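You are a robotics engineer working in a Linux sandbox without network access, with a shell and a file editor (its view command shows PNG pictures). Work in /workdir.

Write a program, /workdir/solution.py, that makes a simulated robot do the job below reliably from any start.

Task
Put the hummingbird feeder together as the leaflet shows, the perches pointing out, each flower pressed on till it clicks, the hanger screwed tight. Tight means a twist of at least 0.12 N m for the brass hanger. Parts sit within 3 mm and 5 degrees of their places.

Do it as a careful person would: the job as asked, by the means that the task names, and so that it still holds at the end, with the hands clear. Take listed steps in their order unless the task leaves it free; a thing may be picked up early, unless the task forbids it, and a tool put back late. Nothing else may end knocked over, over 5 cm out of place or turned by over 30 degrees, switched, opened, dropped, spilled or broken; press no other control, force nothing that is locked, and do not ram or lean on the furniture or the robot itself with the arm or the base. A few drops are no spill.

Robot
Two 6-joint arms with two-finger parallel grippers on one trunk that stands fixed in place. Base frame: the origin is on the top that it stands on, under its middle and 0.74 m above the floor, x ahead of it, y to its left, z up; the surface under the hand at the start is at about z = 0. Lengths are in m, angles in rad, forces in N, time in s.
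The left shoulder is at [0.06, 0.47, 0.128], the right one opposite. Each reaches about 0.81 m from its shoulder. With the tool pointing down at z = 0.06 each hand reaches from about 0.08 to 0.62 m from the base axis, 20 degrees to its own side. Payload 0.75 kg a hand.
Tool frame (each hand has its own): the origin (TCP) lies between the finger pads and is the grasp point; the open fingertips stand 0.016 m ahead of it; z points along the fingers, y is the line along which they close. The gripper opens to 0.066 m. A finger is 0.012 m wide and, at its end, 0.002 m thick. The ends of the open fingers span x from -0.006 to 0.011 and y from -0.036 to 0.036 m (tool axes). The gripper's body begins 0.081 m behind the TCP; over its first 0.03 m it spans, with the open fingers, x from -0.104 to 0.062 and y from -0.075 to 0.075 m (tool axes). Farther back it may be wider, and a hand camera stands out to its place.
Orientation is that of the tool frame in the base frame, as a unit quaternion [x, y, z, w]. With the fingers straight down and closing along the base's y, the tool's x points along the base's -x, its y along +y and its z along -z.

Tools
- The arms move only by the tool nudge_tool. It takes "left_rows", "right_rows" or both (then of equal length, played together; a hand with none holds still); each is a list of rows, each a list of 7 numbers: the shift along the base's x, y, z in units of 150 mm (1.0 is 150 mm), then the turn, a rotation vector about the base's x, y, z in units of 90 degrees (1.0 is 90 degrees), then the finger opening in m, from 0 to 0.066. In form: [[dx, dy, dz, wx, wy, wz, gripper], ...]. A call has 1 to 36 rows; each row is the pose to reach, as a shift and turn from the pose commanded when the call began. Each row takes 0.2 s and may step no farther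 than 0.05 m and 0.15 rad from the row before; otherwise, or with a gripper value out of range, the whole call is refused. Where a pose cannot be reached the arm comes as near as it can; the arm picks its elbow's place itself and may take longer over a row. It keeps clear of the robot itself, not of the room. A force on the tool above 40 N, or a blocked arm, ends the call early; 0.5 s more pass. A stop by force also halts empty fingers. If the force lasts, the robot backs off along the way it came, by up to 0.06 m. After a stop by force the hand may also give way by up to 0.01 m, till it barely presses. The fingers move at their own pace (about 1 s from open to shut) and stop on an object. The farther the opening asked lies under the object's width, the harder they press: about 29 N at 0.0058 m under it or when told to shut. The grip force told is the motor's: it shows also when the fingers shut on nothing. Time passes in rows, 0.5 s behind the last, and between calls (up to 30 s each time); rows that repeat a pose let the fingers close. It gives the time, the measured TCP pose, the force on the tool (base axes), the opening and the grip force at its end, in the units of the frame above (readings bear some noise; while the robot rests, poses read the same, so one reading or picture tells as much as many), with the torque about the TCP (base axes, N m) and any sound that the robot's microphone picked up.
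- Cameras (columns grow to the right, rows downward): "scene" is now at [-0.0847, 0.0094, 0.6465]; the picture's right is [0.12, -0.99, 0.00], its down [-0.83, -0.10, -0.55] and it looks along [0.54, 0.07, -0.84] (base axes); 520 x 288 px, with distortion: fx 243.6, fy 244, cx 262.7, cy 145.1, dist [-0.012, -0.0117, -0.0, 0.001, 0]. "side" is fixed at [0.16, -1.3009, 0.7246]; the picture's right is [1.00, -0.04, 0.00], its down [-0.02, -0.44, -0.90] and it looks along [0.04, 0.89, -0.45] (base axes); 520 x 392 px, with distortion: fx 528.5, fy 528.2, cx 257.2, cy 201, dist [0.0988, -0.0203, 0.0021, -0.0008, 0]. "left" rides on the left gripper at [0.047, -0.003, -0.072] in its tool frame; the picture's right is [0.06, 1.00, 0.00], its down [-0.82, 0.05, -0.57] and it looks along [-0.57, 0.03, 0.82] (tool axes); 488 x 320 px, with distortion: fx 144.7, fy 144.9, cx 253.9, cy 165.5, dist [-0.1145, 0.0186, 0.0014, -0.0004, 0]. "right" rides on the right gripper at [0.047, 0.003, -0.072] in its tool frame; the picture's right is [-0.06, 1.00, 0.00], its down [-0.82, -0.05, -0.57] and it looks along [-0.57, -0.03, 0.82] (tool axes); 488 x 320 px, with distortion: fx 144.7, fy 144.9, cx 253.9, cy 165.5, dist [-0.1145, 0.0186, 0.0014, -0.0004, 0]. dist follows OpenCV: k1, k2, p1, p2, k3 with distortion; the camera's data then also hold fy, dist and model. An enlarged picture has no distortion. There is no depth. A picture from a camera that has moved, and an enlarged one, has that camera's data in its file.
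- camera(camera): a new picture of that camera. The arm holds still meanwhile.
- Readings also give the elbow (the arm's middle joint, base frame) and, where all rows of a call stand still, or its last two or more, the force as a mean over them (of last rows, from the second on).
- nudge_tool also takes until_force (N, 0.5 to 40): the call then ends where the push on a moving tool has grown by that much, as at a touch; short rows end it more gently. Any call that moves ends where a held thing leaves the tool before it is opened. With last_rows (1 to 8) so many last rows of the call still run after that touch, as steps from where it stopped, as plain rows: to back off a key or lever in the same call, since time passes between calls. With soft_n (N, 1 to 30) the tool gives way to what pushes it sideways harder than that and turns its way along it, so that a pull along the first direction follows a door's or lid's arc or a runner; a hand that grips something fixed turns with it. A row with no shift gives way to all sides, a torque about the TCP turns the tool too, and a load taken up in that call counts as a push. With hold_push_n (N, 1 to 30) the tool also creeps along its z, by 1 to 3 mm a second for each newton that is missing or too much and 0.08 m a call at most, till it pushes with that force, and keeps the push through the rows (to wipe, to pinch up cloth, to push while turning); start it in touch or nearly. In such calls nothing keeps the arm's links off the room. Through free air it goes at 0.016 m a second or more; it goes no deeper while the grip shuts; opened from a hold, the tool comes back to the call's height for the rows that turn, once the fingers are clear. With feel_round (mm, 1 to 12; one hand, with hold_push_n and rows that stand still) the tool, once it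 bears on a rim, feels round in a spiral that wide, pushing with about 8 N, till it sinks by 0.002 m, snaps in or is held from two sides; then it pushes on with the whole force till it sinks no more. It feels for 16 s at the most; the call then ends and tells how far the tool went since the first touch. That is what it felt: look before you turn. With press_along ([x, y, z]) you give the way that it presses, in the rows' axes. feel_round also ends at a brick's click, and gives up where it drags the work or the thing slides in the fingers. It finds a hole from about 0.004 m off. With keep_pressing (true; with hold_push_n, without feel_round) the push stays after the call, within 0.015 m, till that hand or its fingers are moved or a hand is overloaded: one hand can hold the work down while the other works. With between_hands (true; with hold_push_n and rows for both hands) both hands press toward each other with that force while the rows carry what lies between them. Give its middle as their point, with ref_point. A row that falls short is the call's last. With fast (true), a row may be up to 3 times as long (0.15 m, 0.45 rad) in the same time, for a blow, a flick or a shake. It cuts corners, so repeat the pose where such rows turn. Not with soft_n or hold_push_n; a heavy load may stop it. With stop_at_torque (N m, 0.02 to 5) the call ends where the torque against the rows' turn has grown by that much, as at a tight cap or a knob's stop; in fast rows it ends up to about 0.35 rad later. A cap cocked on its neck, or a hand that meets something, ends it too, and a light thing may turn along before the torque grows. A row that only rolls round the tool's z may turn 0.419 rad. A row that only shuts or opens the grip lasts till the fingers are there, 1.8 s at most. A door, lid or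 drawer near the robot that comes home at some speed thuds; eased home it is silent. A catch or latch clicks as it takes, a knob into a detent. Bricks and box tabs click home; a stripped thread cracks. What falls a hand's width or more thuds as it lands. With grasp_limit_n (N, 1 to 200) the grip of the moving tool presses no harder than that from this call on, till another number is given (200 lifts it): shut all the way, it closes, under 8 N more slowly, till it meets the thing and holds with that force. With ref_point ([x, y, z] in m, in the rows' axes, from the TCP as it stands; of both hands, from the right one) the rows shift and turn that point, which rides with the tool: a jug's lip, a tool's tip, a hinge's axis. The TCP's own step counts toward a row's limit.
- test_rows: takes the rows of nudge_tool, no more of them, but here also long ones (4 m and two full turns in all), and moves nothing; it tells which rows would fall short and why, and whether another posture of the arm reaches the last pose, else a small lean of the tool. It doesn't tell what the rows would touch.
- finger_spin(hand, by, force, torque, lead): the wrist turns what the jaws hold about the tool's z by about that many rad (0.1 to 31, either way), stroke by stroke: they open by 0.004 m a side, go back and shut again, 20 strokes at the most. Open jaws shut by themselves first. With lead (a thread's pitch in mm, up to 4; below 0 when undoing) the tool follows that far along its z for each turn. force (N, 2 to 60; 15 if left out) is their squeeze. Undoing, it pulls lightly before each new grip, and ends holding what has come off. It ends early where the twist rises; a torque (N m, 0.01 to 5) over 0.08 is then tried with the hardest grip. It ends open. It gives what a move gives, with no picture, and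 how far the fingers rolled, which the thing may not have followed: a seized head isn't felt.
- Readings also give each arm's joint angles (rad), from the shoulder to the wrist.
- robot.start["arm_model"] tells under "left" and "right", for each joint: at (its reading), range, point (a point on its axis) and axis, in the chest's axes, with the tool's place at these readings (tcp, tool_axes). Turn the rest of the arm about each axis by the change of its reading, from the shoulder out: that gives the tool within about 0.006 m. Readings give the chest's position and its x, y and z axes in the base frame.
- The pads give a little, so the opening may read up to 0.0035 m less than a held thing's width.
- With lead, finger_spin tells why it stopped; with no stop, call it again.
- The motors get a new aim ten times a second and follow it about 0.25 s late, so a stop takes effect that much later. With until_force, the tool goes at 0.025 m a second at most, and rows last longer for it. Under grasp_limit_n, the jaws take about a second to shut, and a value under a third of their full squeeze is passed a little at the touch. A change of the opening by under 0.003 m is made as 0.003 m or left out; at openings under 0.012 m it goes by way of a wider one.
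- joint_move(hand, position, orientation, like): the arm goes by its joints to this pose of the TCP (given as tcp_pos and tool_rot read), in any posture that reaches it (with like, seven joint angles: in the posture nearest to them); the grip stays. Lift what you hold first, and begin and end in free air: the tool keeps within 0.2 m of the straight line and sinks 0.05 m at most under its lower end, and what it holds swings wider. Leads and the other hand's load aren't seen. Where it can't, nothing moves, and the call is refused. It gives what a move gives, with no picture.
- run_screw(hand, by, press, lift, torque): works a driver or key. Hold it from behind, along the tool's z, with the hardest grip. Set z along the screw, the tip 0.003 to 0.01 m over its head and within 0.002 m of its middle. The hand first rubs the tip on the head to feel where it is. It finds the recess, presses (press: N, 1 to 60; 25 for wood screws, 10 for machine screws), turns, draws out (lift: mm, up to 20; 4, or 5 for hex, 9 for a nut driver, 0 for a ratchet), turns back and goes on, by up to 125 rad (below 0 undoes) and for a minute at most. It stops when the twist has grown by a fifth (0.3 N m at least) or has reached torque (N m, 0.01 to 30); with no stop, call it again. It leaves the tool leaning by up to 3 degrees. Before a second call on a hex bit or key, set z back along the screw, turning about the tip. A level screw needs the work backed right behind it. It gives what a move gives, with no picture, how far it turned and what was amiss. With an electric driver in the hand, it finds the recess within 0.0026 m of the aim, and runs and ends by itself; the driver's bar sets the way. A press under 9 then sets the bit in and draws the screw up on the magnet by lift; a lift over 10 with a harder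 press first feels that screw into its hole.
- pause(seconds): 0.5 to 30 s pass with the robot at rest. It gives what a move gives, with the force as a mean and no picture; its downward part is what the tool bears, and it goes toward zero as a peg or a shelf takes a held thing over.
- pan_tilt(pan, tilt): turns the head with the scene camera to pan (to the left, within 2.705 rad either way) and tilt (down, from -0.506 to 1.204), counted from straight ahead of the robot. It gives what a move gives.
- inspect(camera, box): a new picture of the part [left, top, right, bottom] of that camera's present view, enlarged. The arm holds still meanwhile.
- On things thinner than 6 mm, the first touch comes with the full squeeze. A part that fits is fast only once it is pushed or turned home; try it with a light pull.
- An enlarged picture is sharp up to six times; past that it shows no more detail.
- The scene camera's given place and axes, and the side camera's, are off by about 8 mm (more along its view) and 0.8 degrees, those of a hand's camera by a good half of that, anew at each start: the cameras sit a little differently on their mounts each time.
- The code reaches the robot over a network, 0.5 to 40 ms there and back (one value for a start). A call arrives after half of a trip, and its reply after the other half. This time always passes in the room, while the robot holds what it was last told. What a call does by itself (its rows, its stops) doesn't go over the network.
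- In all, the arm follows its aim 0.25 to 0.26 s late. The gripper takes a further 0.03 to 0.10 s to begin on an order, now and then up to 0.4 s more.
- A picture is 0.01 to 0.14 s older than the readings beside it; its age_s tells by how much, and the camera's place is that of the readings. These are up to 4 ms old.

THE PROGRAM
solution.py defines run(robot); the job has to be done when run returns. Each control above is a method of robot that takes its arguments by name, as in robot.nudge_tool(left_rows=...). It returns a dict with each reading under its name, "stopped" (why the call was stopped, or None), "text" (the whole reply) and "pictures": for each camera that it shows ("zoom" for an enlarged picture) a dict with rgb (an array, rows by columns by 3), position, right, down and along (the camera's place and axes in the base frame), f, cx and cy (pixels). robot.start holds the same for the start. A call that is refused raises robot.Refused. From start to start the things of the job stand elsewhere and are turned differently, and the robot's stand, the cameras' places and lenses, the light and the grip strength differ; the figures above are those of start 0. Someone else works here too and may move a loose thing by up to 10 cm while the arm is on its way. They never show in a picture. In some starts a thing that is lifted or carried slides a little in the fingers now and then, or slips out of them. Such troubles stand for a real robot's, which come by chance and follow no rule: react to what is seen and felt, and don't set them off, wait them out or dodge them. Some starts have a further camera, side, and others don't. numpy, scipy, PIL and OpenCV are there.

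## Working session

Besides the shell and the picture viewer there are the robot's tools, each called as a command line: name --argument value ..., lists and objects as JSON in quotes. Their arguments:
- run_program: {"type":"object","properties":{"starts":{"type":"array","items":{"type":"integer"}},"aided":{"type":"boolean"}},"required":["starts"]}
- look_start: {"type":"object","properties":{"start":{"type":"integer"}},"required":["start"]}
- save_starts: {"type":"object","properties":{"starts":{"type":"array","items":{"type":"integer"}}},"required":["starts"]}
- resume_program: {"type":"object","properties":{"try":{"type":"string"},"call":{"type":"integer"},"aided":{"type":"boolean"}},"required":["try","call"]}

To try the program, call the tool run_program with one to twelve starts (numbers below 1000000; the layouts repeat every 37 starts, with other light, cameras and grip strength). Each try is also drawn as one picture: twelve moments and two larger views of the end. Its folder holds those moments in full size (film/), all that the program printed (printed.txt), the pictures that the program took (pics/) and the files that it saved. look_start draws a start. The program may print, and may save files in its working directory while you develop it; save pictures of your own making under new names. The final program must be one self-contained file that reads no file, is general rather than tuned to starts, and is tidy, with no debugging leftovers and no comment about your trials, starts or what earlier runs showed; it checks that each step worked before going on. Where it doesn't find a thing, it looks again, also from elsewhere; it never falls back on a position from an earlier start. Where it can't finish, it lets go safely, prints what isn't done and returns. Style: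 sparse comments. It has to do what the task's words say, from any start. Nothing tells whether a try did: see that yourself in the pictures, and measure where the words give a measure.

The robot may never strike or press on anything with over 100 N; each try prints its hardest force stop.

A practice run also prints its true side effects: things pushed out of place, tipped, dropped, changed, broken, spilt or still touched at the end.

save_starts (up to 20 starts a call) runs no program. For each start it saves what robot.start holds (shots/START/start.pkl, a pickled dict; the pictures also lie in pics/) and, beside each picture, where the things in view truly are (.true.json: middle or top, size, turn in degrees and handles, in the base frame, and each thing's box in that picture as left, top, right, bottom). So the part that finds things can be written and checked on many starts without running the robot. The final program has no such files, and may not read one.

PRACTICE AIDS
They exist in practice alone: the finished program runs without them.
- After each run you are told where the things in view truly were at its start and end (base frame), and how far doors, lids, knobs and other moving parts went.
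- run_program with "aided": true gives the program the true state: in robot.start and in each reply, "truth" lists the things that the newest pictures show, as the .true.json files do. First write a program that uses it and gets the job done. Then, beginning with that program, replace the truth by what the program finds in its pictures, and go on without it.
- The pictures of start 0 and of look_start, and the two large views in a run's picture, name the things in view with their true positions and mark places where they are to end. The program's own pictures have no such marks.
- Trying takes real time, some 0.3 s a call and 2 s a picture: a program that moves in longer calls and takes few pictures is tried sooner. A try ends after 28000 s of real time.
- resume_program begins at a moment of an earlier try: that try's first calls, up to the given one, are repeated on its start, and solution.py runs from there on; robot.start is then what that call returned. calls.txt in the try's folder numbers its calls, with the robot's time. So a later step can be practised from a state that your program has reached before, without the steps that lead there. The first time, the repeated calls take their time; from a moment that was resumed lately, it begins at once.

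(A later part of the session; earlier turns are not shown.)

```bash
cd /workdir && cat src/a_geo.py src/b_chain.py src/c_picture.py
```

```text
import contextlib
import copy
import functools
import itertools
import re

import cv2
import numpy as np
from scipy.optimize import least_squares
from scipy.spatial import ConvexHull
from scipy.spatial.transform import Rotation

X, Y, Z = np.eye(3)
DEG = np.pi / 180


def norm(v):
    return np.linalg.norm(v, axis=-1)


def unit(v):
    v = np.asarray(v, float)
    return v / np.maximum(norm(v), 1e-12)[..., None]


def rot(w):
    return cv2.Rodrigues(np.asarray(w, float))[0]


def rotvec(R):
    return Rotation.from_matrix(R[:3, :3]).as_rotvec()


def pose(p=(0, 0, 0), R=None):
    T = np.eye(4)
    T[:3, 3] = p
    if R is not None:
        T[:3, :3] = R
    return T


def turn(w):
    return pose(R=rot(w))


def inv(T):
    return pose(-T[:3, :3].T @ T[:3, 3], T[:3, :3].T)


def apply(T, P):
    return np.asarray(P, float) @ T[:3, :3].T + T[:3, 3]


def angle(a, b):
    return np.arctan2(norm(np.cross(a, b)), np.dot(a, b))


def align(a, b):
    """The least rotation that takes direction a to b."""
    return rot(unit(np.cross(a, b)) * angle(a, b))


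def heading(a):
    return np.array([np.cos(a), np.sin(a), 0.0])


def bearing(v):
    return np.arctan2(v[1], v[0])


def flat(v):
    return np.asarray(v, float) * [1, 1, 0]


def raised(T, by):
    return pose(Z * by) @ T


def swung(T, w, about):
    """T turned by the rotation vector w about a point."""
    return pose(about) @ turn(w) @ pose(-about) @ T


def wrap(a, period=2 * np.pi):
    return (a + period / 2) % period - period / 2


def frame(z, x):
    z = unit(z)
    y = unit(np.cross(z, x))
    return np.column_stack([np.cross(y, z), y, z])


def along(a, b, step):
    n = max(1, int(norm(b - a) / step))
    return a + (np.arange(n)[:, None] + 0.5) / n * (b - a), np.tile(unit(b - a), (n, 1))


class Tube:
    """A cylinder about the z of its frame, hollow if inner is given."""

    def __init__(self, outer, z0, z1, inner=0.0, at=(0, 0, 0), R=None, solid=True, drawn="tbs"):
        self.outer, self.inner, self.z0, self.z1 = outer, inner, z0, z1
        self.T, self.solid, self.drawn = pose(at, R), solid, drawn
        self.back = inv(self.T)
        self.middle, self.size = apply(self.T, Z * (z0 + z1) / 2), np.hypot(outer, (z1 - z0) / 2)

    def moved(self, T):
        T = T @ self.T
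        return Tube(self.outer, self.z0, self.z1, self.inner, T[:3, 3], T[:3, :3], self.solid, self.drawn)

    def hit(self, eye, dirs, grow=0.0):
        o, d = apply(self.back, eye), dirs @ self.T[:3, :3]
        a = np.maximum(d[:, 0] ** 2 + d[:, 1] ** 2, 1e-12)
        mid = -(d[:, :2] @ o[:2]) / a
        near = o[0] ** 2 + o[1] ** 2 - a * mid ** 2

        def span(r):
            half = np.sqrt(np.maximum(r * r - near, 0) / a)
            return mid - half, mid + half

        dz = np.where(np.abs(d[:, 2]) < 1e-9, 1e-9, d[:, 2])
        s0, s1 = (self.z0 - grow - o[2]) / dz, (self.z1 + grow - o[2]) / dz
        t0, t1 = span(self.outer + grow)
        t0, t1 = np.maximum(t0, np.minimum(s0, s1)), np.minimum(t1, np.maximum(s0, s1))
        if self.inner:
            h0, h1 = span(self.inner - grow)
            t0 = np.where((t0 >= h0) & (t0 < h1), h1, t0)
        return np.where((t0 < t1) & (t1 > 0), t0, np.inf)

    def distance(self, P):
        Q = apply(self.back, P)
        r = np.hypot(Q[:, 0], Q[:, 1])
        a = np.maximum(r - self.outer, self.inner - r) if self.inner else r - self.outer
        b = np.maximum(Q[:, 2] - self.z1, self.z0 - Q[:, 2])
        return np.hypot(np.maximum(a, 0), np.maximum(b, 0)) + np.minimum(np.maximum(a, b), 0)

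    def edges(self, eye, step):
        o, out = apply(self.back, eye), []
        circles = dict(t=(self.outer, self.z1), b=(self.outer, self.z0),
                       T=(self.inner, self.z1), B=(self.inner, self.z0))
        for key, (r, z) in circles.items():
            if key in self.drawn:
                n = max(8, int(2 * np.pi * r / step))
                c, s = np.cos(np.arange(n) * 2 * np.pi / n), np.sin(np.arange(n) * 2 * np.pi / n)
                out.append((np.column_stack([r * c, r * s, np.full(n, z)]), np.column_stack([-s, c, 0 * c])))
        far = np.hypot(o[0], o[1])
        if "s" in self.drawn and far > self.outer:
            for side in (-1, 1):
                p = self.outer * heading(bearing(o) + side * np.arccos(self.outer / far))
                out.append(along(p + Z * self.z0, p + Z * self.z1, step))
        return [(apply(self.T, P), D @ self.T[:3, :3].T) for P, D in out]


class Block:
    """The convex hull of some corners."""

    def __init__(self, corners, solid=True, lines=None):
        self.corners, self.solid = np.array(corners, float), solid
        self.middle = self.corners.mean(0)
        self.size = norm(self.corners - self.middle).max()
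        hull = ConvexHull(self.corners)
        self.planes = hull.equations[np.unique(hull.equations.round(5), axis=0, return_index=True)[1]]
        on = np.abs(self.corners @ self.planes[:, :3].T + self.planes[:, 3]) < 1e-3
        self.lines = lines if lines is not None else [
            (i, j) for i in range(len(on)) for j in range(i) if (on[i] & on[j]).sum() > 1]

    def moved(self, T):
        return Block(apply(T, self.corners), self.solid, self.lines)

    def hit(self, eye, dirs, grow=0.0):
        slope = dirs @ self.planes[:, :3].T
        slope = np.where(np.abs(slope) < 1e-9, 1e-9, slope)
        t = (np.reshape(grow, (-1, 1)) - (self.planes[:, :3] @ eye + self.planes[:, 3])) / slope
        t0, t1 = np.where(slope < 0, t, -np.inf).max(1), np.where(slope > 0, t, np.inf).min(1)
        return np.where((t0 < t1) & (t1 > 0), t0, np.inf)

    def distance(self, P):
        return (P @ self.planes[:, :3].T + self.planes[:, 3]).max(1)

    def edges(self, eye, step):
        return [along(self.corners[i], self.corners[j], step) for i, j in self.lines]


def box(xs, ys, zs, T=np.eye(4), **options):
    return Block(apply(T, [(x, y, z) for x in xs for y in ys for z in zs]), **options)


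def first_hit(shapes, eye, dirs, grow=0.0):
    t = np.full(len(dirs), np.inf)
    for shape in shapes:
        if shape.solid:
            to = shape.middle - eye
            near = to @ to - (dirs @ to) ** 2 < (shape.size + 2 * grow) ** 2
            if near.any():
                t[near] = np.minimum(t[near], shape.hit(eye, dirs[near], grow))
    return t


class Model:
    """Shapes, each with the name of its colour."""

    def __init__(self, colour, shapes):
        self.shapes, self.colours = list(shapes), [colour] * len(shapes)

    def plus(self, other, T=np.eye(4)):
        both = Model(None, self.shapes + [shape.moved(T) for shape in other.shapes])
        both.colours = self.colours + other.colours
        return both

    def distance(self, P):
        """The least distance of these points from the model, below 0 if one is inside."""
        return min(shape.distance(P).min(initial=1e3) for shape in self.shapes if shape.solid)

    def points(self):
        """Points all over its edges."""
        eyes = [500 * heading(k * np.pi / 4) + 30 * Z for k in range(3)]
        P = np.vstack([P for eye in eyes for shape in self.shapes for P, _ in shape.edges(eye, 2.5)])
        return P[np.unique(P.round(1), axis=0, return_index=True)[1]]

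    def edges(self, eye, step, gap):
        """Visible edge points, their directions, the side of the background (0: neither) and their shapes."""
        found = [(P, D, np.full(len(P), k)) for k, shape in enumerate(self.shapes) for P, D in shape.edges(eye, step)]
        P, D, owner = (np.concatenate(v) for v in zip(*found))
        far, dirs = norm(P - eye), unit(P - eye)
        solid = np.array([shape.solid for shape in self.shapes])[owner]
        seen = norm(np.cross(dirs, D)) > 0.12
        for k, shape in enumerate(self.shapes):
            if shape.solid:
                seen &= shape.hit(eye, dirs, np.where((owner == k) | ~solid, -0.03, 0.03)) > far
        P, D = P[seen], D[seen]
        side = unit(np.cross(D, P - eye)) * gap
        free = np.isinf(first_hit(self.shapes, eye, unit(np.vstack([P + side, P - side]) - eye))).reshape(2, -1)
        return P, D, free[0].astype(int) - free[1], owner[seen]
JOINTS = [0, 1, 3, 4, 5, 6]


def read_pose(reply, hand):
    return pose(np.array(reply[hand + "_tcp_pos"]) * 1000,
                Rotation.from_quat(reply[hand + "_tool_rot"]).as_matrix())


def twist(A, B):
    """Shift and turn, in base axes, from pose A to pose B."""
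    return np.r_[B[:3, 3] - A[:3, 3], rotvec(B[:3, :3] @ A[:3, :3].T)]


class Chain:
    """Kinematics of one arm."""

    def __init__(self, start, hand):
        model = start["arm_model"][hand]
        chest = pose(np.array(start["chest position"]) * 1000, np.array(start["chest axes"]).T)
        self.home = np.array(model["at"])[JOINTS]
        self.low, self.high = np.array(model["range"])[JOINTS].T
        self.points = apply(chest, np.array(model["point"])[JOINTS] * 1000)
        self.axes = unit(np.array(model["axis"])[JOINTS] @ chest[:3, :3].T)
        tool = np.array(model["tool_axes"])
        self.tool = chest @ pose(np.array(model["tcp"]) * 1000, frame(tool[2], tool[0]))
        self.span = norm(self.points[2] - self.points[1]) + norm(self.points[4] - self.points[2]) - 13

    def links(self, q):
        T, points, axes = np.eye(4), [], []
        for point, axis, by in zip(self.points, self.axes, q - self.home):
            points.append(apply(T, point))
            axes.append(T[:3, :3] @ axis)
            R = rot(axis * by)
            T = T @ pose(point - R @ point, R)
        return T @ self.tool, np.array(points), np.array(axes)

    def forward(self, q):
        return self.links(q)[0]

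    def slack(self, q):
        """How much farther the arm could stretch."""
        points = self.links(q)[1]
        return self.span - norm(points[4] - points[1])

    def jacobian(self, q):
        T, points, axes = self.links(q)
        return T, np.vstack([np.cross(axes, T[:3, 3] - points).T, axes.T])

    def refine(self, goal, q):
        for _ in range(40):
            T, J = self.jacobian(q)
            e = twist(T, goal)
            if norm(e[:3]) < 0.005 and norm(e[3:]) < 2e-5:
                return q
            W = np.array([1, 1, 1, 200, 200, 200])
            J = J * W[:, None]
            dq = np.linalg.solve(J.T @ J + 4 * np.eye(6), J.T @ (e * W))
            q = q + dq * min(1, 0.4 / np.abs(dq).max())
        return None

    def steps(self, a, b):
        """Joint angles on the way from a to b, none farther from the one before than a row may go."""
        step = twist(self.forward(a), self.forward(b))
        n = int(max(norm(step[:3]) / 45, norm(step[3:]) / 0.135, np.abs(b - a).max() / 0.3)) + 1
        qs = np.linspace(a, b, n + 1)
        return [b] if n == 1 else sum(map(self.steps, qs[:-1], qs[1:]), [])

    def allows(self, q):
        """Whether the joints are off their ends, the wrist is bent and the elbow keeps over the table."""
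        elbow, inside = self.links(q)[1][2], (q > self.low + 0.08).all() and (q < self.high - 0.08).all()
        return inside and q[4] > 0.25 and abs(elbow[1]) < 632 and elbow[0] > -170

    def inverse(self, goal):
        """The elbow-up joint angles for a tool pose, or None if it is out of reach."""
        wrist = apply(goal, apply(inv(self.tool), self.points[4])) - self.points[0]
        was = self.points[4] - self.points[0]
        swing = wrap(bearing(wrist) - bearing(was)) * self.axes[0, 2]
        if norm(wrist + self.points[0] - self.points[1]) > self.span:
            return None
        q = np.array([self.home[0] + swing, 0.2, 1.5, 0, 1.4, 0])
        T, _, axes = self.links(q)
        q[5] = bearing(T[:3, :3].T @ align(goal[:3, 2], T[:3, 2]) @ goal[:3, 0]) * (axes[5] @ T[:3, 2])
        q = self.refine(goal, q)
        if q is None or abs(q[3]) > 1.6:
            return None
        q[5] = wrap(q[5])
        return q if self.allows(q) else None
class Picture:
    """One picture with its lens. `place` is the camera's pose; `hidden` lists models in the way, with their poses."""

    def __init__(self, data):
        self.rgb = np.asarray(data["rgb"])
        self.height, self.width = self.rgb.shape[:2]
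        self.f = float(data["f"])
        self.K = np.array([[self.f, 0, data["cx"]], [0, data.get("fy", self.f), data["cy"]], [0, 0, 1]], float)
        self.dist = np.array(data.get("dist", np.zeros(5)), float)
        self.place = pose(np.array(data["position"]) * 1000, frame(data["along"], data["right"]))
        self.smooth = cv2.GaussianBlur(self.rgb.astype(np.float32), (0, 0), 0.7)
        self.tints, self.hidden = {}, []

    def project(self, P):
        P = np.atleast_2d(P)
        z = np.maximum(P[:, 2], 0.35 * np.hypot(P[:, 0], P[:, 1]) + 1e-6)
        x, y = P[:, 0] / z, P[:, 1] / z
        if self.dist.any():
            k1, k2, p1, p2, k3 = self.dist
            r = x * x + y * y
            x, y = x * k + 2 * p1 * x * y + p2 * (r + 2 * x * x), y * k + 2 * p2 * x * y + p1 * (r + 2 * y * y)
        return np.column_stack([x * self.K[0, 0] + self.K[0, 2], y * self.K[1, 1] + self.K[1, 2]])

    def rays(self, uv):
        uv = np.asarray(uv, float).reshape(-1, 1, 2)
        xy = cv2.undistortPointsIter(uv, self.K, self.dist, None, None, (cv2.TERM_CRITERIA_COUNT, 30, 0))[:, 0]
        return unit(np.column_stack([xy, np.ones(len(xy))]))

    def pixels(self, P):
        return self.project(apply(inv(self.place), P))

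    def ground(self, uv, z):
        dirs = self.rays(uv) @ self.place[:3, :3].T
        return self.place[:3, 3] + dirs * ((z - self.place[2, 3]) / np.minimum(dirs[:, 2], -0.05))[:, None]

    def depth(self, P, things, grow):
        """How far the lines of sight to these points run before they meet one of the things."""
        far = np.full(len(P), np.inf)
        for model, T in things:
            eye, Q = apply(inv(T), self.place[:3, 3]), apply(inv(T), P)
            far = np.minimum(far, first_hit(model.shapes, eye, unit(Q - eye), grow))
        return far

    def clear(self, P):
        """Which of these points nothing hides."""
        return self.depth(P, self.hidden, 0.6) > norm(P - self.place[:3, 3])

    def scale(self, point):
        """Pixels to the millimetre."""
        return self.f / norm(point - self.place[:3, 3])

    def behind(self, *things):
        """The same picture with more things in the way."""
        pic = copy.copy(self)
        pic.hidden = self.hidden + list(things)
        return pic

    def shows(self, uv, border=0):
        return ((uv >= border) & (uv <= np.array([self.width, self.height]) - 1 - border)).all(1)


def sample(image, uv):
    uv = np.asarray(uv, np.float32)
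    return cv2.remap(image, uv[..., 0], uv[..., 1], cv2.INTER_LINEAR, borderMode=cv2.BORDER_REPLICATE)


def enlarged(robot, camera, lens, uv):
    size = np.array([lens.width, lens.height])
    low, high = np.clip(uv.min(0), 0, size), np.clip(uv.max(0), 0, size)
    half = size / 2 * np.clip(((high - low) / size).max(), 1 / 6, 1)
    middle = np.clip((low + high) / 2, half, size - half)
    reply = robot.inspect(camera=camera, box=[int(round(v)) for v in (*(middle - half), *(middle + half))])
    return Picture(reply["pictures"]["zoom"])


def ball(centre, radius):
    return centre + radius * unit([(x, y, z) for x in (-1, 0, 1) for y in (-1, 0, 1) for z in (-1, 0, 1)])
```

```bash
cd /workdir && cat src/d_fit.py src/e_parts.py
```

```text
def ramp(v, lo, hi):
    return np.clip((v - lo) / (hi - lo), 0, 1)


def tint(pic, name):
    """How well each pixel suits a part's colour, from 0 to 1."""
    if name not in pic.tints:
        h, s, v = np.moveaxis(cv2.cvtColor(pic.smooth / 255, cv2.COLOR_RGB2HSV), 2, 0)

        def hue(mid, full, none):
            return ramp(np.abs(wrap(h - mid, 360)), none, full)

        if name == "red":
            out = hue(-8, 15, 23) * ramp(s, 0.15, 0.35) * ramp(v, 0.05, 0.12)
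        elif name == "yellow":
            out = hue(52, 12, 20) * ramp(s, 0.42, 0.62) * ramp(v, 0.1, 0.25)
        elif name == "brass":
            out = hue(45, 14, 24) * ramp(s, 0.48, 0.68) * ramp(v, 0.08, 0.2)
        elif name == "gilt":
            out = hue(45, 16, 30) * (ramp(s, 0.35, 0.7) / 2 + ramp(pic.smooth[..., 1] - pic.smooth[..., 2], 20, 130) * 1.3)
        elif name == "green":
            out = hue(112, 30, 45) * ramp(s, 0.25, 0.42)
        elif name == "teal":
            out = hue(174, 14, 26) * ramp(s, 0.25, 0.45) * ramp(v, 0.1, 0.25)
        elif name == "blue":
            out = hue(212, 14, 22) * ramp(s, 0.28, 0.42)
        elif name == "brown":
            out = hue(19, 5, 9) * ramp(s, 0.3, 0.42)
        elif name == "wood":
            out = hue(38, 16, 26) * ramp(s, 0.14, 0.22)
        elif name == "dark":
            out = ramp(v, 0.5, 0.2) * ramp(s * v, 0.16, 0.08)
        elif name == "dim":
            r, g, b = np.moveaxis(pic.smooth + 25, 2, 0)
            out = 1.2 * (1 - v) + 5 * np.minimum((np.minimum(r, b) * 3 + np.maximum(r, b)) / (4 * g), 1.05)
        elif name == "slate":
            r, g, b = np.moveaxis(pic.smooth + 25, 2, 0)
            out = ramp((r + b) / (2 * g), 0.96, 0.99) * ramp(np.abs(r - b) / g, 0.26, 0.14) * ramp(g, 200, 160)
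        else:
            out = ramp(pic.smooth.min(2) / 255, 0.3, 1.0) * 2.5
        pic.tints[name] = out.astype(np.float32)
    return pic.tints[name]


class Outline:
    """The edges that a picture should show of a model at the pose W."""

    def __init__(self, pic, model, W, spacing=4.0):
        self.pic, T = pic, inv(pic.place) @ W
        eye = inv(T)[:3, 3]
        pixel = norm(eye) / pic.f
        P, D, side, owner = model.edges(eye, spacing * pixel, 1.5 * pixel)
        Q, D = apply(T, P), D @ T[:3, :3].T
        uv = pic.project(Q)
        keep = pic.shows(uv, 3) & (Q[:, 2] > 15) & pic.clear(apply(W, P))
        self.share = (keep & (side != 0)).sum() / max(1, (side != 0).sum())
        P, Q, D, uv, side = P[keep], Q[keep], D[keep], uv[keep], side[keep]
        self.P, self.uv, self.outer, self.colours = P, uv, side != 0, np.array(model.colours)[owner[keep]]
        self.tangent = unit(pic.project(Q + 0.05 * D) - uv)
        away = pic.project(Q + 0.05 * unit(np.cross(D, Q)) * np.where(side < 0, -1, 1)[:, None]) - uv
        self.normal = self.tangent[:, ::-1] * [1, -1]
        self.normal *= np.sign((self.normal * away).sum(1))[:, None]

    def search(self, reach):
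        """Find the places and strengths of the best steps in the picture across each edge point."""
        s = np.arange(-reach - 3, reach + 4)
        grid = self.uv[:, None] + s[None, :, None] * self.normal[:, None]
        line = sum(sample(self.pic.smooth, grid + k * self.tangent[:, None]) for k in (-1.3, 0, 1.3)) / 3
        step = norm(line[:, 2:] - line[:, :-2])
        a, b, c = step[:, 1:-3], step[:, 2:-2], step[:, 3:-1]
        strength = np.where((b >= a) & (b > c), b * b / (b * b + 14.0 ** 2), 0)
        place = s[3:-3] + 0.5 * (a - c) / np.minimum(a - 2 * b + c, -1e-6) * (strength > 0)
        own = np.zeros(grid.shape[:2])
        for colour in set(self.colours):
            own[self.colours == colour] = sample(tint(self.pic, colour), grid[self.colours == colour])
        drop = ramp(own[:, 1:-5] - own[:, 5:-1], -0.02, 0.2)
        strength = strength * np.where(self.outer[:, None], 0.08 + drop, 0.6)
        best = np.argsort(-strength, 1)[:, :6]
        self.steps, self.strength = np.take_along_axis(place, best, 1), np.take_along_axis(strength, best, 1)

    def pull(self, W, blur, swell):
        """Normal equations for a shift and turn of the model in its own axes. The outline may be `swell` pixels too wide."""
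        T = inv(self.pic.place) @ W
        Q = apply(T, self.P)
        uv = self.pic.project(Q)
        G = np.column_stack([((self.pic.project(Q + 0.01 * a) - uv) * self.normal).sum(1) for a in T[:3, :3].T]) * 100
        spread = uv - uv.mean(0)
        J = np.column_stack([G, np.cross(self.P, G), (spread * self.normal).sum(1) / norm(spread).mean()])
        off = self.steps - ((uv - self.uv) * self.normal).sum(1)[:, None]
        self.met = np.minimum(1, (self.strength * np.exp(-0.5 * (off / 1.2) ** 2)).max(1) / 0.5)
        share = self.strength * np.exp(-0.5 * (off / blur) ** 2)
        total = share.sum(1) + 1e-9
        weight = total / (total + 0.15) * np.minimum(1, total + 0.3) * min(1, 80 / len(total)) / (0.5 * blur) ** 2
        H, g = J.T @ (J * weight[:, None]), J.T @ (weight * (share * off).sum(1) / total)
        tie = H[:6, 6] / (H[6, 6] + swell ** -2)
        return H[:6, :6] - np.outer(tie, H[6, :6]), g[:6] - tie * g[6]


def nudged(T, d):
    """T shifted and turned by d, in its own axes."""
    return T @ pose(d[:3], rot(d[3:]))


def difference(A, B):
    """The nudge from A to B."""
    off = inv(A) @ B
    return np.r_[off[:3, 3], rotvec(off)]


def trust(shift, degrees, R=np.eye(3), at=(0, 0, 0)):
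    """Weights for a prior with these spreads of the point `at`, along and about the axes R."""
    lever = np.eye(6)
    lever[:3, 3:] = np.cross(np.eye(3), at).T
    root = np.kron(np.eye(2), R.T) @ lever / np.r_[np.broadcast_to(shift, 3), np.broadcast_to(degrees, 3) * DEG][:, None]
    return root.T @ root


class Fit:
    """A model's edges pulled onto those of some pictures. `score` is the share of its outline that was met.

    The prior holds the weights of six deviations from `expected`, the first guess if there is none.
    The cameras of all pictures but the first may be a little off their places."""

    def __init__(self, pics, model, W, reach, prior, expected=None, swell=0.01):
        expected = W if expected is None else expected
        self.pics, self.model = pics, model
        self.W, self.score, self.inner, self.share = W, 0.0, 0.0, 0.0
        drift = np.zeros(3 + 3 * len(pics))
        moves = np.tile(np.eye(6, len(drift)), (len(pics), 1, 1))
        for k in range(1, len(pics)):
            moves[k, :3, 3 + 3 * k:6 + 3 * k] = np.eye(3)
        damping = np.diag(np.r_[[0.02] * 3, [30] * 3, np.full(len(drift) - 6, 1.5)])
        for span, blurs in ((reach, np.geomspace(reach / 2, 2, 6)), (5, (2, 1.5, 1.2, 1, 1)), (3, (1, 0.8, 0.8))):
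            lines = [(Outline(pic, model, nudged(W, S @ drift)), S) for pic, S in zip(pics, moves)]
            lines = [(line, S) for line, S in lines if line.outer.sum() >= 8]
            if not lines:
                return
            for line, _ in lines:
                line.search(int(span))
            for blur in blurs:
                A = damping + moves[0].T @ prior @ moves[0]
                b = moves[0].T @ prior @ difference(W, expected) - damping @ drift
                for line, S in lines:
                    H, g = line.pull(nudged(W, S @ drift), blur, swell)
                    A, b = A + S.T @ H @ S, b + S.T @ g
                step = np.linalg.solve(A, b)
                W, drift[6:] = nudged(W, step[:6]), drift[6:] + step[6:]
        lines = [line for line, _ in lines]
        self.W, self.weights, self.share = W, H, max(line.share for line in lines)
        self.score = np.mean([line.met[line.outer].mean() for line in lines])
        self.inner = np.mean([line.met[~line.outer].sum() / max(8, (~line.outer).sum()) for line in lines])


def slide(pic, model, W, reach):
    """Swing the model across the picture to where its outline suits its colour best."""
    line = Outline(pic, model, W, spacing=6.0)
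    if line.outer.sum() < 8:
        return W, 0.0
    stride = max(1.5, reach / 14)
    s = np.arange(-14, 15) * stride
    shifts, score = np.stack(np.meshgrid(s, s), -1).reshape(-1, 1, 2), 0
    for colour in set(line.colours[line.outer]):
        own = cv2.GaussianBlur(tint(pic, colour), (0, 0), stride * 0.7)
        mine = line.outer & (line.colours == colour)
        uv, out = line.uv[mine] + shifts, 1.5 * stride * line.normal[mine]
        score += np.clip(sample(own, uv - out) - sample(own, uv + out), -0.2, 0.6).sum(1) / 0.6 / line.outer.sum()
    best = np.argmax(score * (1 - 0.1 * (norm(shifts[:, 0]) / reach) ** 2))
    a, b = pic.rays(line.uv.mean(0) + [(0, 0), shifts[best, 0]]) @ pic.place[:3, :3].T
    eye, middle = pic.place[:3, 3], apply(W, line.P.mean(0))
    return pose((align(a, b) - np.eye(3)) @ (middle - eye)) @ W, score[best]
QUARTERS = [turn(Z * k * np.pi / 2) for k in range(4)]
TIPS = np.array([2.5, 0, 15.3])
ROD_TOP = 94


class Hold:
    """A way to grip a part: the point between the jaws, the width there and how far the tips reach past it.

    `sides` gives a penalty for each direction, in the part's axes, in which the camera may stand.
    `pads` is where the point is to be in the tool's axes."""

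    def __init__(self, point, width, depth, sides=None, x=TIPS[0]):
        self.point, self.width, self.depth, self.sides = np.array(point, float), width, depth, sides or {0: 0}
        self.pads = np.array([x, 0, TIPS[2] - depth])


class Kind:
    """A sort of part.

    Its seats are poses in the basin's axes, and it fits them in `spins` ways. Lowered onto one, it can first
    catch at the height `entry`, and is out of everything's way at `clear`. `mark` is the middle of its bulk."""

    def __init__(self, name, model, mark, holds, seats=(), spins=24, entry=0.0, clear=45.0):
        self.name, self.model, self.mark, self.holds = name, model, np.array(mark, float), holds
        self.seats, self.spins, self.entry, self.clear = seats, spins, entry, clear
        self.colour, self.points = dict(dim="slate", gilt="brass").get(model.colours[0], model.colours[0]), model.points()
        self.radius = norm(self.points - self.mark).max()
        self.bounds = Model(None, [Tube(norm(flat(self.points)).max(), 0, self.points[:, 2].max())])
        self.wide = self.bounds.shapes[0].outer > 60

    def lowest(self, W):
        return apply(W, self.points)[:, 2].min()


def basin_shapes():
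    shapes = [Tube(70, 29, 30, 67, drawn="tT"), Tube(69.8, 1.7, 29, 65, drawn="b"), Tube(65, 1, 3, drawn=""),
              Tube(8, 3, 54, drawn="s")]
    for T in QUARTERS:
        at = apply(T, [46, 0, 0])
        shapes += [box((66, 92), (-9.05, 9.05), (0.55, 7.5), T), box((79.1, 86.9), (-3.9, 3.9), (7.5, 21.7), T),
                   Tube(8.1, 3, 43.6, at=at, drawn="s"), Tube(5.45, 30, 45.6, at=at, drawn="t")]
    return shapes


def perch_shapes():
    return [box((-7.35, 7.35), (-7.35, 7.35), (0, 16)), box((-4.45, 4.45), (-4.45, 4.45), (15.99, 16.01), solid=False),
            box((6.35, 31), (-2.9, 2.9), (0.8, 5.4)), Tube(2.8, -24, 24, at=(31, 0, 3), R=rot(X * np.pi / 2))]


def cover_shapes():
    holes = [Tube(8.2, 0, 9.5, at=apply(T, [46, 0, 0]), solid=False, drawn="t") for T in QUARTERS]
    return [Tube(74.2, 0, 9.5, drawn="tb"), Tube(16, 9.5, 34, 8.4, drawn="tTs")] + holes


def flower_shapes():
    petals = [Tube(8.85, 20, 22.4, at=9.1 * heading(k * 72 * DEG), drawn="tb") for k in range(5)]
    return [Tube(11.4, 0, 20, 9.1, drawn="bsB"), Tube(4.5, 20, 22.41, drawn="t", solid=False),
            Tube(8, 20, 22.3, drawn="")] + petals


def hanger_shapes():
    shapes = [Tube(12, 0, 16), Tube(2.3, 16, 50, drawn="s")]
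    for k in range(16):
        out = np.array([np.cos(k * np.pi / 8), 0, np.sin(k * np.pi / 8)])
        shapes.append(Tube(2.3, -2.75, 2.75, at=out * 12.6 + Z * 62.6, R=frame(np.cross(out, Y), Y), drawn="s"))
    return shapes


def around(radius, z):
    return [T @ pose([radius, 0, z]) for T in QUARTERS]


BASIN = Kind("basin", Model("white", basin_shapes()).plus(Model("brass", [Tube(2.5, 54, ROD_TOP, drawn="ts")])),
             (0, 0, 20), [Hold((0, 0, 45), 16, 7), Hold((0, 0, 73), 5, 7, {0: 2}), Hold((0, 0, 90.5), 5, 3, {0: 4})])
PERCH = Kind("perch", Model("red", perch_shapes()), (2, 0, 9),
             [Hold((0, 0, 10.5), 14.7, 4.3, {180: 0, 0: 0.8, 90: 1, 270: 1}),
              Hold((0, 0, 13.5), 14.7, 2.5, {180: 1, 0: 1.8, 90: 2, 270: 2}),
              Hold((19, 0, 3.5), 5.8, 2.5, {180: 2, 0: 2.5})],
             around(83, 7.5), spins=1, entry=14.2)
GASKET = Kind("gasket", Model("teal", [Tube(70, 8.2, 10.5, 62.7, drawn="tbT"), Tube(65, 0, 8.2, 62.7, drawn="bB")]),
              (0, 0, 6), [Hold((0, 66.35, 9), 7.3, 3, {0: 0, 180: 0})], [pose(Z * 21.8)], entry=9.5, clear=86)
COVER = Kind("cover", Model("red", cover_shapes()), (0, 0, 10), [Hold((0, 0, 22), 32, 8)],
             [pose(Z * 27)], spins=4, entry=24.3, clear=80)
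GUARD = Kind("bee guard", Model("dim", [Tube(4.2, 1.5, 15.3, drawn="s"), Tube(3, 0, 2, drawn="b"),
                                        Tube(7.45, 15.3, 23.4), Tube(5.5, 20, 24.8, drawn="t")]),
             (0, 0, 17), [Hold((0, 0, 19.8), 14.9, 3.3)], around(46, 29.6), entry=16)
FLOWER = Kind("flower", Model("yellow", flower_shapes()), (0, 0, 16),
              [Hold((0, 0, 21.2), 35.4, 5), Hold((0, 0, 7), 22.8, 4, {0: 1})], around(46, 36.8), entry=18.3)
MOAT = Kind("ant moat", Model("green", [Tube(25, 20, 21, 21.8, drawn="tT"), Tube(22, 0, 20, 21, drawn="b"),
                                        Tube(21.8, 0, 3, 3.5, drawn=""), Tube(8, 3, 25, 3.5, drawn="tTs")]),
            (0, 0, 14), [Hold((0, 0, 20), 16, 5), Hold((0, 0, 20.5), 50, 5, {0: 1.5})], [pose(Z * 60.8)],
            entry=33.2, clear=56)
HANGER = Kind("hanger", Model("gilt", hanger_shapes()), (0, 0, 9), [Hold((0, 0, 9.5), 24, 4.5, x=1)],
              [pose(Z * 90)], entry=5, clear=31)
STEPS = [PERCH, GASKET, COVER, GUARD, FLOWER, MOAT, HANGER]


@functools.lru_cache(None)
def fingers(gap):
    tip = [(x, y, TIPS[2]) for y in (0, 1.5) for x in (8, -2)]
    waist = [(x, y, -25) for y in (4, 20) for x in (15.8, -16.6)]
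    knee = [(x, y, z) for y in (4.5, 23) for x, z in ((23, -40), (30, -50), (26, -60), (-25, -55))]
    shapes = []
    for side in (-1, 1):
        for corners, lines in ((tip + waist, [(0, 1), (0, 2), (0, 4), (2, 6), (1, 5)]), (waist + knee, [])):
            shapes.append(Block([(x, side * (gap / 2 + y), z) for x, y, z in corners], lines=lines))
    return Model("dark", shapes)


@functools.lru_cache(None)
def gripper(gap):
    """The fingers with the rail, the camera, the motor and the wrist."""
    def slab(profile, half):
        return Block([(x, y, z) for x, z in profile for y in (-half, half)])

    return fingers(gap).plus(Model("dark", [
        box((-20, 20), (-75, 75), (-95, -73)), slab([(35, -66), (57, -70), (65, -82), (44, -135), (0, -95)], 22),
        slab([(0, -81), (-95, -96), (-104, -121), (-60, -135), (0, -135)], 27), box((-35, 44), (-35, 35), (-205, -95))]))


@functools.lru_cache(None)
def corners(gap):
    return np.vstack([shape.corners for shape in gripper(gap).shapes])
```

```bash
cd /workdir && cat src/f_arm.py
```

```text
DOWN = np.diag([-1.0, 1.0, -1.0])
ROW_UNITS = np.array([150] * 3 + [np.pi / 2] * 3)
STIFFNESS = np.array([200, 200, 200, 100, 100, 50])
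NOTHING = np.zeros((0, 3))


class Trouble(Exception):
    """A step went wrong in a way that a fresh attempt may mend."""


def downward(p, yaw, tilt=0.0):
    """A tool pose with the camera on the side `yaw`; a tilt above 0 lowers the camera."""
    return pose(p, rot(Z * (yaw + np.pi)) @ rot(-Y * tilt) @ DOWN)


def camera_side(T):
    return bearing(T[:3, 1]) + np.pi / 2


def backed(T, by):
    return T @ pose(-Z * by)


class Arm:
    """One arm, moved in true poses: zero errors and the friction of its joints are made up for."""

    def __init__(self, robot, hand):
        self.robot, self.hand = robot, hand
        self.chain = Chain(robot.start, hand)
        self.shoulder = flat(self.chain.points[0])
        self.lens = Picture(robot.start["pictures"][hand])
        self.told_mount = inv(read_pose(robot.start, hand)) @ self.lens.place
        self.mount = self.told_mount
        self.offsets = np.zeros(6)
        self.snaps, self.parked, self.known = 0, False, False
        self.note(robot.start)
        self.opening, self.load = min(self.gap, 66), None
        self.sag, self.play = np.array([[0, 16, 8, 0, 2, 0], [7, 9, 7, 3, 3, 3]]) * 1e-3
        self.way, self.doubt = np.zeros(6), np.tile(np.diag([6e-3, 4e-3]) ** 2, (6, 1, 1))
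        self.command_present_pose()

    def note(self, reply):
        self.reply = reply
        told = np.array(reply[self.hand + "_joint angles"])[JOINTS]
        q = self.chain.refine(read_pose(reply, self.hand), told)
        self.q = told if q is None else q
        self.gap = reply[self.hand + "_finger_gap"] * 1000
        self.force = np.array(reply[self.hand + "_contact_force"])
        self.snaps += bool(re.search(r"heard:.*(snap|click)", reply["text"]))

    def command_present_pose(self):
        """Rows count from the commanded pose, so that has to be known. `aim` is that pose with the arm's sag."""
        T, self.aim = self.chain.forward(self.q), self.q + self.sag
        with contextlib.suppress(self.robot.Refused):
            self.note(self.robot.joint_move(hand=self.hand, position=(T[:3, 3] / 1000).tolist(),
                                            orientation=Rotation.from_matrix(T[:3, :3]).as_quat().tolist(),
                                            like=self.reply[self.hand + "_joint angles"]))

    @property
    def tool(self):
        return self.chain.forward(self.q + self.offsets)

    def joints_for(self, T):
        q = self.chain.inverse(T)
        return q - self.offsets if q is not None and self.chain.allows(q - self.offsets) else None

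    def strain(self, T, slack=0.0):
        """How awkward a pose is: 0 at ease, about 1 with the arm stretched or the wrist at its end."""
        q = self.joints_for(T)
        if q is None or self.chain.slack(q) < slack or abs(q[5]) > 2.97 - slack / 100:
            return np.inf
        return ramp(self.chain.slack(q), 30, 0) + ramp(abs(q[5]), 2.6, 3.0)

    def rows(self, aims):
        start, *poses = (self.chain.forward(q - self.sag) for q in (self.aim, *aims))
        return {self.hand + "_rows": [[*twist(start, T) / ROW_UNITS, self.opening / 1000] for T in poses]}

    def send(self, aims, **options):
        """Command these joint angles, one after the other. Gives the reason if the robot stopped."""
        self.parked, steps = False, [self.aim]
        for q in aims:
            steps += self.chain.steps(steps[-1], q)
        for first in range(1, len(steps), 24):
            part = steps[first:first + 24]
            self.note(self.robot.nudge_tool(**self.rows(part), **options))
            self.aim = part[-1].copy()
            if self.reply["stopped"] or "out of reach" in self.reply["text"] or norm(self.aim - self.q) > 0.25:
                reason = self.reply["stopped"] or "it fell short"
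                self.command_present_pose()
                return reason

    def follow(self, path, free=True):
        """Run through joint angles, leading each joint by its play. In free air, learn from where it ends."""
        aims, last, aim, began = [], self.q, self.aim, self.q
        for q in path:
            moves = np.abs(q - last) > 8e-4
            self.way = np.where(moves, np.sign(q - last), self.way)
            aim = np.where(moves, q + self.way * self.play, aim)
            last = np.where(moves, q, last)
            aims.append(aim)
        stopped = self.send(aims)
        if stopped:
            raise Trouble(f"the {self.hand} arm was stopped: {stopped}")
        if free and norm(self.force) < 16:
            self.learn(began)

    def learn(self, began):
        """A Kalman step for each joint: how far it sags, and how wide its play is."""
        far = norm(self.q - began)
        for j, P in enumerate(self.doubt):
            P += np.diag([min(0.012 * far, 6e-3) + 5e-4, 3e-4]) ** 2
            h = np.array([1, self.way[j]])
            miss = self.aim[j] - self.q[j] - self.way[j] * self.play[j]
            if abs(self.q[j] - began[j]) < 1e-3 and -2 * self.play[j] < miss * self.way[j] < 0:
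                continue
            gain = P @ h / (h @ P @ h + (2.5e-3 + min(0.02 * far, 4e-3)) ** 2)
            P -= np.outer(gain, h @ P)
            self.aim[j] -= gain[0] * miss
            self.sag[j] -= gain[0] * miss
            self.play[j] = np.clip(self.play[j] + gain[1] * miss, 1e-3, 0.03)

    def limber(self):
        """Rock all joints to and fro to learn their play."""
        middle = self.q
        for side in (1, -1, 1, -1, 1, -1):
            self.follow([middle + side * np.array([6, 6, -6, 6, 6, 6]) * s for s in (5e-4, 1.5e-3)])

    def line(self, goal, q0, step):
        """Joint angles along a straight line of the tool's point."""
        q1 = self.joints_for(goal)
        if q1 is None:
            raise Trouble(f"the {self.hand} arm cannot reach {goal[:3, 3].round()}")
        turns = [self.chain.forward(q0 + (q1 - q0) * s + self.offsets) for s in np.linspace(0, 1, 9)]
        turned = 8 * max(norm(twist(A, B)[3:]) for A, B in zip(turns, turns[1:]))
        p0 = turns[0][:3, 3]
        n = int(max(norm(goal[:3, 3] - p0) / step, turned / 0.12)) + 1
        path = []
        for s in np.arange(1, n + 1) / n:
            q = q0 + (q1 - q0) * s + self.offsets
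            on_line = self.chain.refine(pose(p0 + (goal[:3, 3] - p0) * s, self.chain.forward(q)[:3, :3]), q)
            path.append((q if on_line is None else on_line) - self.offsets)
        return path

    def legs(self, goals, step):
        legs = []
        for goal in goals:
            legs.append(self.line(goal, legs[-1][-1] if legs else self.q, step))
        return legs

    def glide(self, path, free=True):
        before = path[-2] if len(path) > 1 else self.q
        if norm(path[-1] - before) > 0.03:
            path = path[:-1] + [path[-1] + unit(before - path[-1]) * 0.012, path[-1]]
        self.follow(path, free)

    def move(self, *goals, step=35.0, free=True):
        self.glide(sum(self.legs(goals, step), []), free)

    def within_reach(self, T, about=None):
        """T, leant toward the middle of the arm's range and turned off the wrist's end as far as it takes."""
        about = T[:3, 3] if about is None else about
        axis = unit(np.cross(about - self.shoulder, Z)) * np.sign(norm(flat(about) - self.shoulder) - 330)
        for lean, spin in itertools.product(range(0, 60, 5), (0, 15, -15)):
            leant = swung(swung(T, Z * spin * DEG, about), axis * lean * DEG, about)
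            if self.joints_for(leant) is not None:
                return leant
        return T

    def miss(self, goal):
        return goal[:3, 3] - self.tool[:3, 3]

    def settle(self, goal, within=0.5, tries=4):
        for _ in range(tries):
            if norm(self.miss(goal) * [1, 1, 0.5]) < within or norm(self.force) > 22:
                break
            self.move(goal)

    def press(self, force):
        """Bear straight down: each joint's aim is set off by its share of the force."""
        lead = self.chain.jacobian(self.q + self.offsets)[1][2] / 1000 * -force / STIFFNESS
        self.follow([self.q + lead * share for share in (0.7, 1, 1)], free=False)

    def feel(self):
        """Feel round for the opening under the load, and sink into it."""
        self.note(self.robot.nudge_tool(**self.rows([self.aim] * 4), hold_push_n=5, feel_round=4, press_along=[0, 0, -1]))
        self.command_present_pose()

    def roll(self, to, push):
        """Turn the wrist while bearing down and giving way sideways. Gives the torque against a clockwise turn."""
        aim = self.aim + 0.5 * (self.force - push * Z) @ self.chain.jacobian(self.q + self.offsets)[1][:3] / 1000 / STIFFNESS
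        aim[5] = to
        stopped = self.send([aim], stop_at_torque=0.25)
        if stopped and "torque" not in stopped:
            raise Trouble(f"the {self.hand} arm was stopped: {stopped}")
        return np.inf if stopped else self.reply[self.hand + "_torque"][2]

    def grip(self, opening):
        self.opening = float(np.clip(opening, 0, 66))
        self.send([self.aim])

    def lowest(self, T):
        low = apply(T, corners(round(self.gap)))[:, 2].min()
        return min(low, self.load.kind.lowest(T @ self.load.H)) if self.load else low

    def room(self, T, points):
        """How far the hand and its load stay from these points."""
        P = apply(inv(T), points)
        room = gripper(round(max(self.gap, self.opening))).distance(P)
        return min(room, self.load.kind.bounds.distance(apply(inv(self.load.H), P))) if self.load else room

    def clearance(self, T, gap):
        """Roughly how far the hand stays from the room that the robot keeps free round the arm's foot and the post."""
        balls = np.array([(0, side * y, z, r) for side in (-1, 1)
                          for y, z, r in ((gap / 2 + 5, -20, 26), (gap / 2 + 2, -67, 46), (57, -91, 37))]
                         + [(57, 0, -90, 25), (-90, 0, -118, 32), (0, 0, -155, 35), (0, 0, -210, 35)])
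        P = apply(T, balls[:, :3])
        body = ((self.shoulder, 30, 109), (self.shoulder, 124, 46), (0, 30, 46), (0, 600, 14))
        return min((np.hypot(norm(flat(P) - foot), np.maximum(P[:, 2] - top, 0)) - radius - balls[:, 3]).min()
                   for foot, top, radius in body)

    def hindered(self, path):
        """The numbers of those joint angles at which the arm would meet the robot's body."""
        if all(self.clearance(self.chain.forward(q + self.offsets), self.opening) > 35 for q in path):
            return []
        if abs(self.gap - self.opening) > 3 and not self.load:
            self.grip(self.opening)
        picked = np.unique(np.linspace(0, len(path) - 1, 24).round().astype(int))
        text = self.robot.test_rows(**self.rows([path[k] for k in picked]))["text"]
        short = re.search(r"fall short: rows? ([\d, ]+)", text)
        return [picked[int(k) - 1] for k in re.findall(r"\d+", short[1])] if short else []

    def admits(self, *poses, spare=7):
        """Whether the arm can take these poses in turn, and the last one with some way to spare."""
        p = flat(poses[-1][:3, 3])
        body = min((self.shoulder, 0 * p), key=lambda centre: norm(centre - p))
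        qs = [self.joints_for(T) for T in (*poses, pose(spare * unit(body - p) - 2 * Z) @ poses[-1])]
        if any(q is None for q in qs) or any(self.clearance(T, self.opening) < -4 for T in poses):
            return False
        return all(k < 3 for k in self.hindered(list(np.linspace(self.q, qs[0], 5)[1:-1]) + qs))

    def routes(self, goal):
        for height in (52, 80, 110, 140, 180):
            ends = [self.within_reach(raised(T, max(0, height - self.lowest(T)))) for T in (self.tool, goal)]
            yield ends
            if min(T[0, 3] for T in ends) < 260:
                out = [self.within_reach(pose(X * max(0, 260 - T[0, 3])) @ T) for T in ends]
                yield [ends[0], *out, ends[1]]

    def travel(self, goal, tall=NOTHING):
        """Up, across and down, by the lowest route that passes the points of the tall things."""
        fallback, least = None, min(8, *(self.clearance(T, self.opening) - 2 for T in (self.tool, goal)))
        for stops in self.routes(goal):
            try:
                legs = self.legs(stops + [goal], 40)
            except Trouble:
                continue
            across = np.array(sum(legs[1:-1], legs[0][-1:]))
            poses = [self.chain.forward(q + self.offsets) for q in (*across, *(across[1:] + across[:-1]) / 2)]
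            if all(map(self.chain.allows, across[1:-1])) and all(
                    self.lowest(T) > 44 and self.room(T, tall) > 11 and self.clearance(T, self.opening) > least
                    for T in poses):
                fallback = sum(legs, [])
                if not self.hindered(fallback):
                    break
        if fallback is None:
            raise Trouble(f"the {self.hand} arm finds no way to {goal[:3, 3].round()}")
        self.glide(fallback)

    def park(self, tall=NOTHING):
        if not self.parked:
            self.travel(downward([270, 560 * np.sign(self.shoulder[1]), 200], np.pi), tall)
            self.parked = True

    def view(self, pic, T):
        """The picture as taken from the tool pose T."""
        pic.tool, pic.place, pic.hidden = T, T @ self.mount, [(fingers(round(self.gap)), T)]
        return pic

    def picture(self, P):
        """An enlarged picture of the hand's camera that takes in these points."""
        uv = self.lens.project(apply(inv(self.tool @ self.mount), P))
        pic = enlarged(self.robot, self.hand, self.lens, uv)
        q = self.chain.refine(pic.place @ inv(self.told_mount), self.q)
        pic.q = self.q if q is None else q
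        return self.view(pic, self.chain.forward(pic.q + self.offsets))

    def facing(self, point, distance, yaw, tilt=0.0, lean=15 * DEG):
        """The tool pose from which the camera sees a point `lean` off the fingers' direction."""
        T = downward((0, 0, 0), yaw, tilt)
        seen = self.mount[:3, 3] + distance * np.array([-np.sin(lean), 0, np.cos(lean)])
        return self.within_reach(pose(point - apply(T, seen)) @ T, point)
```

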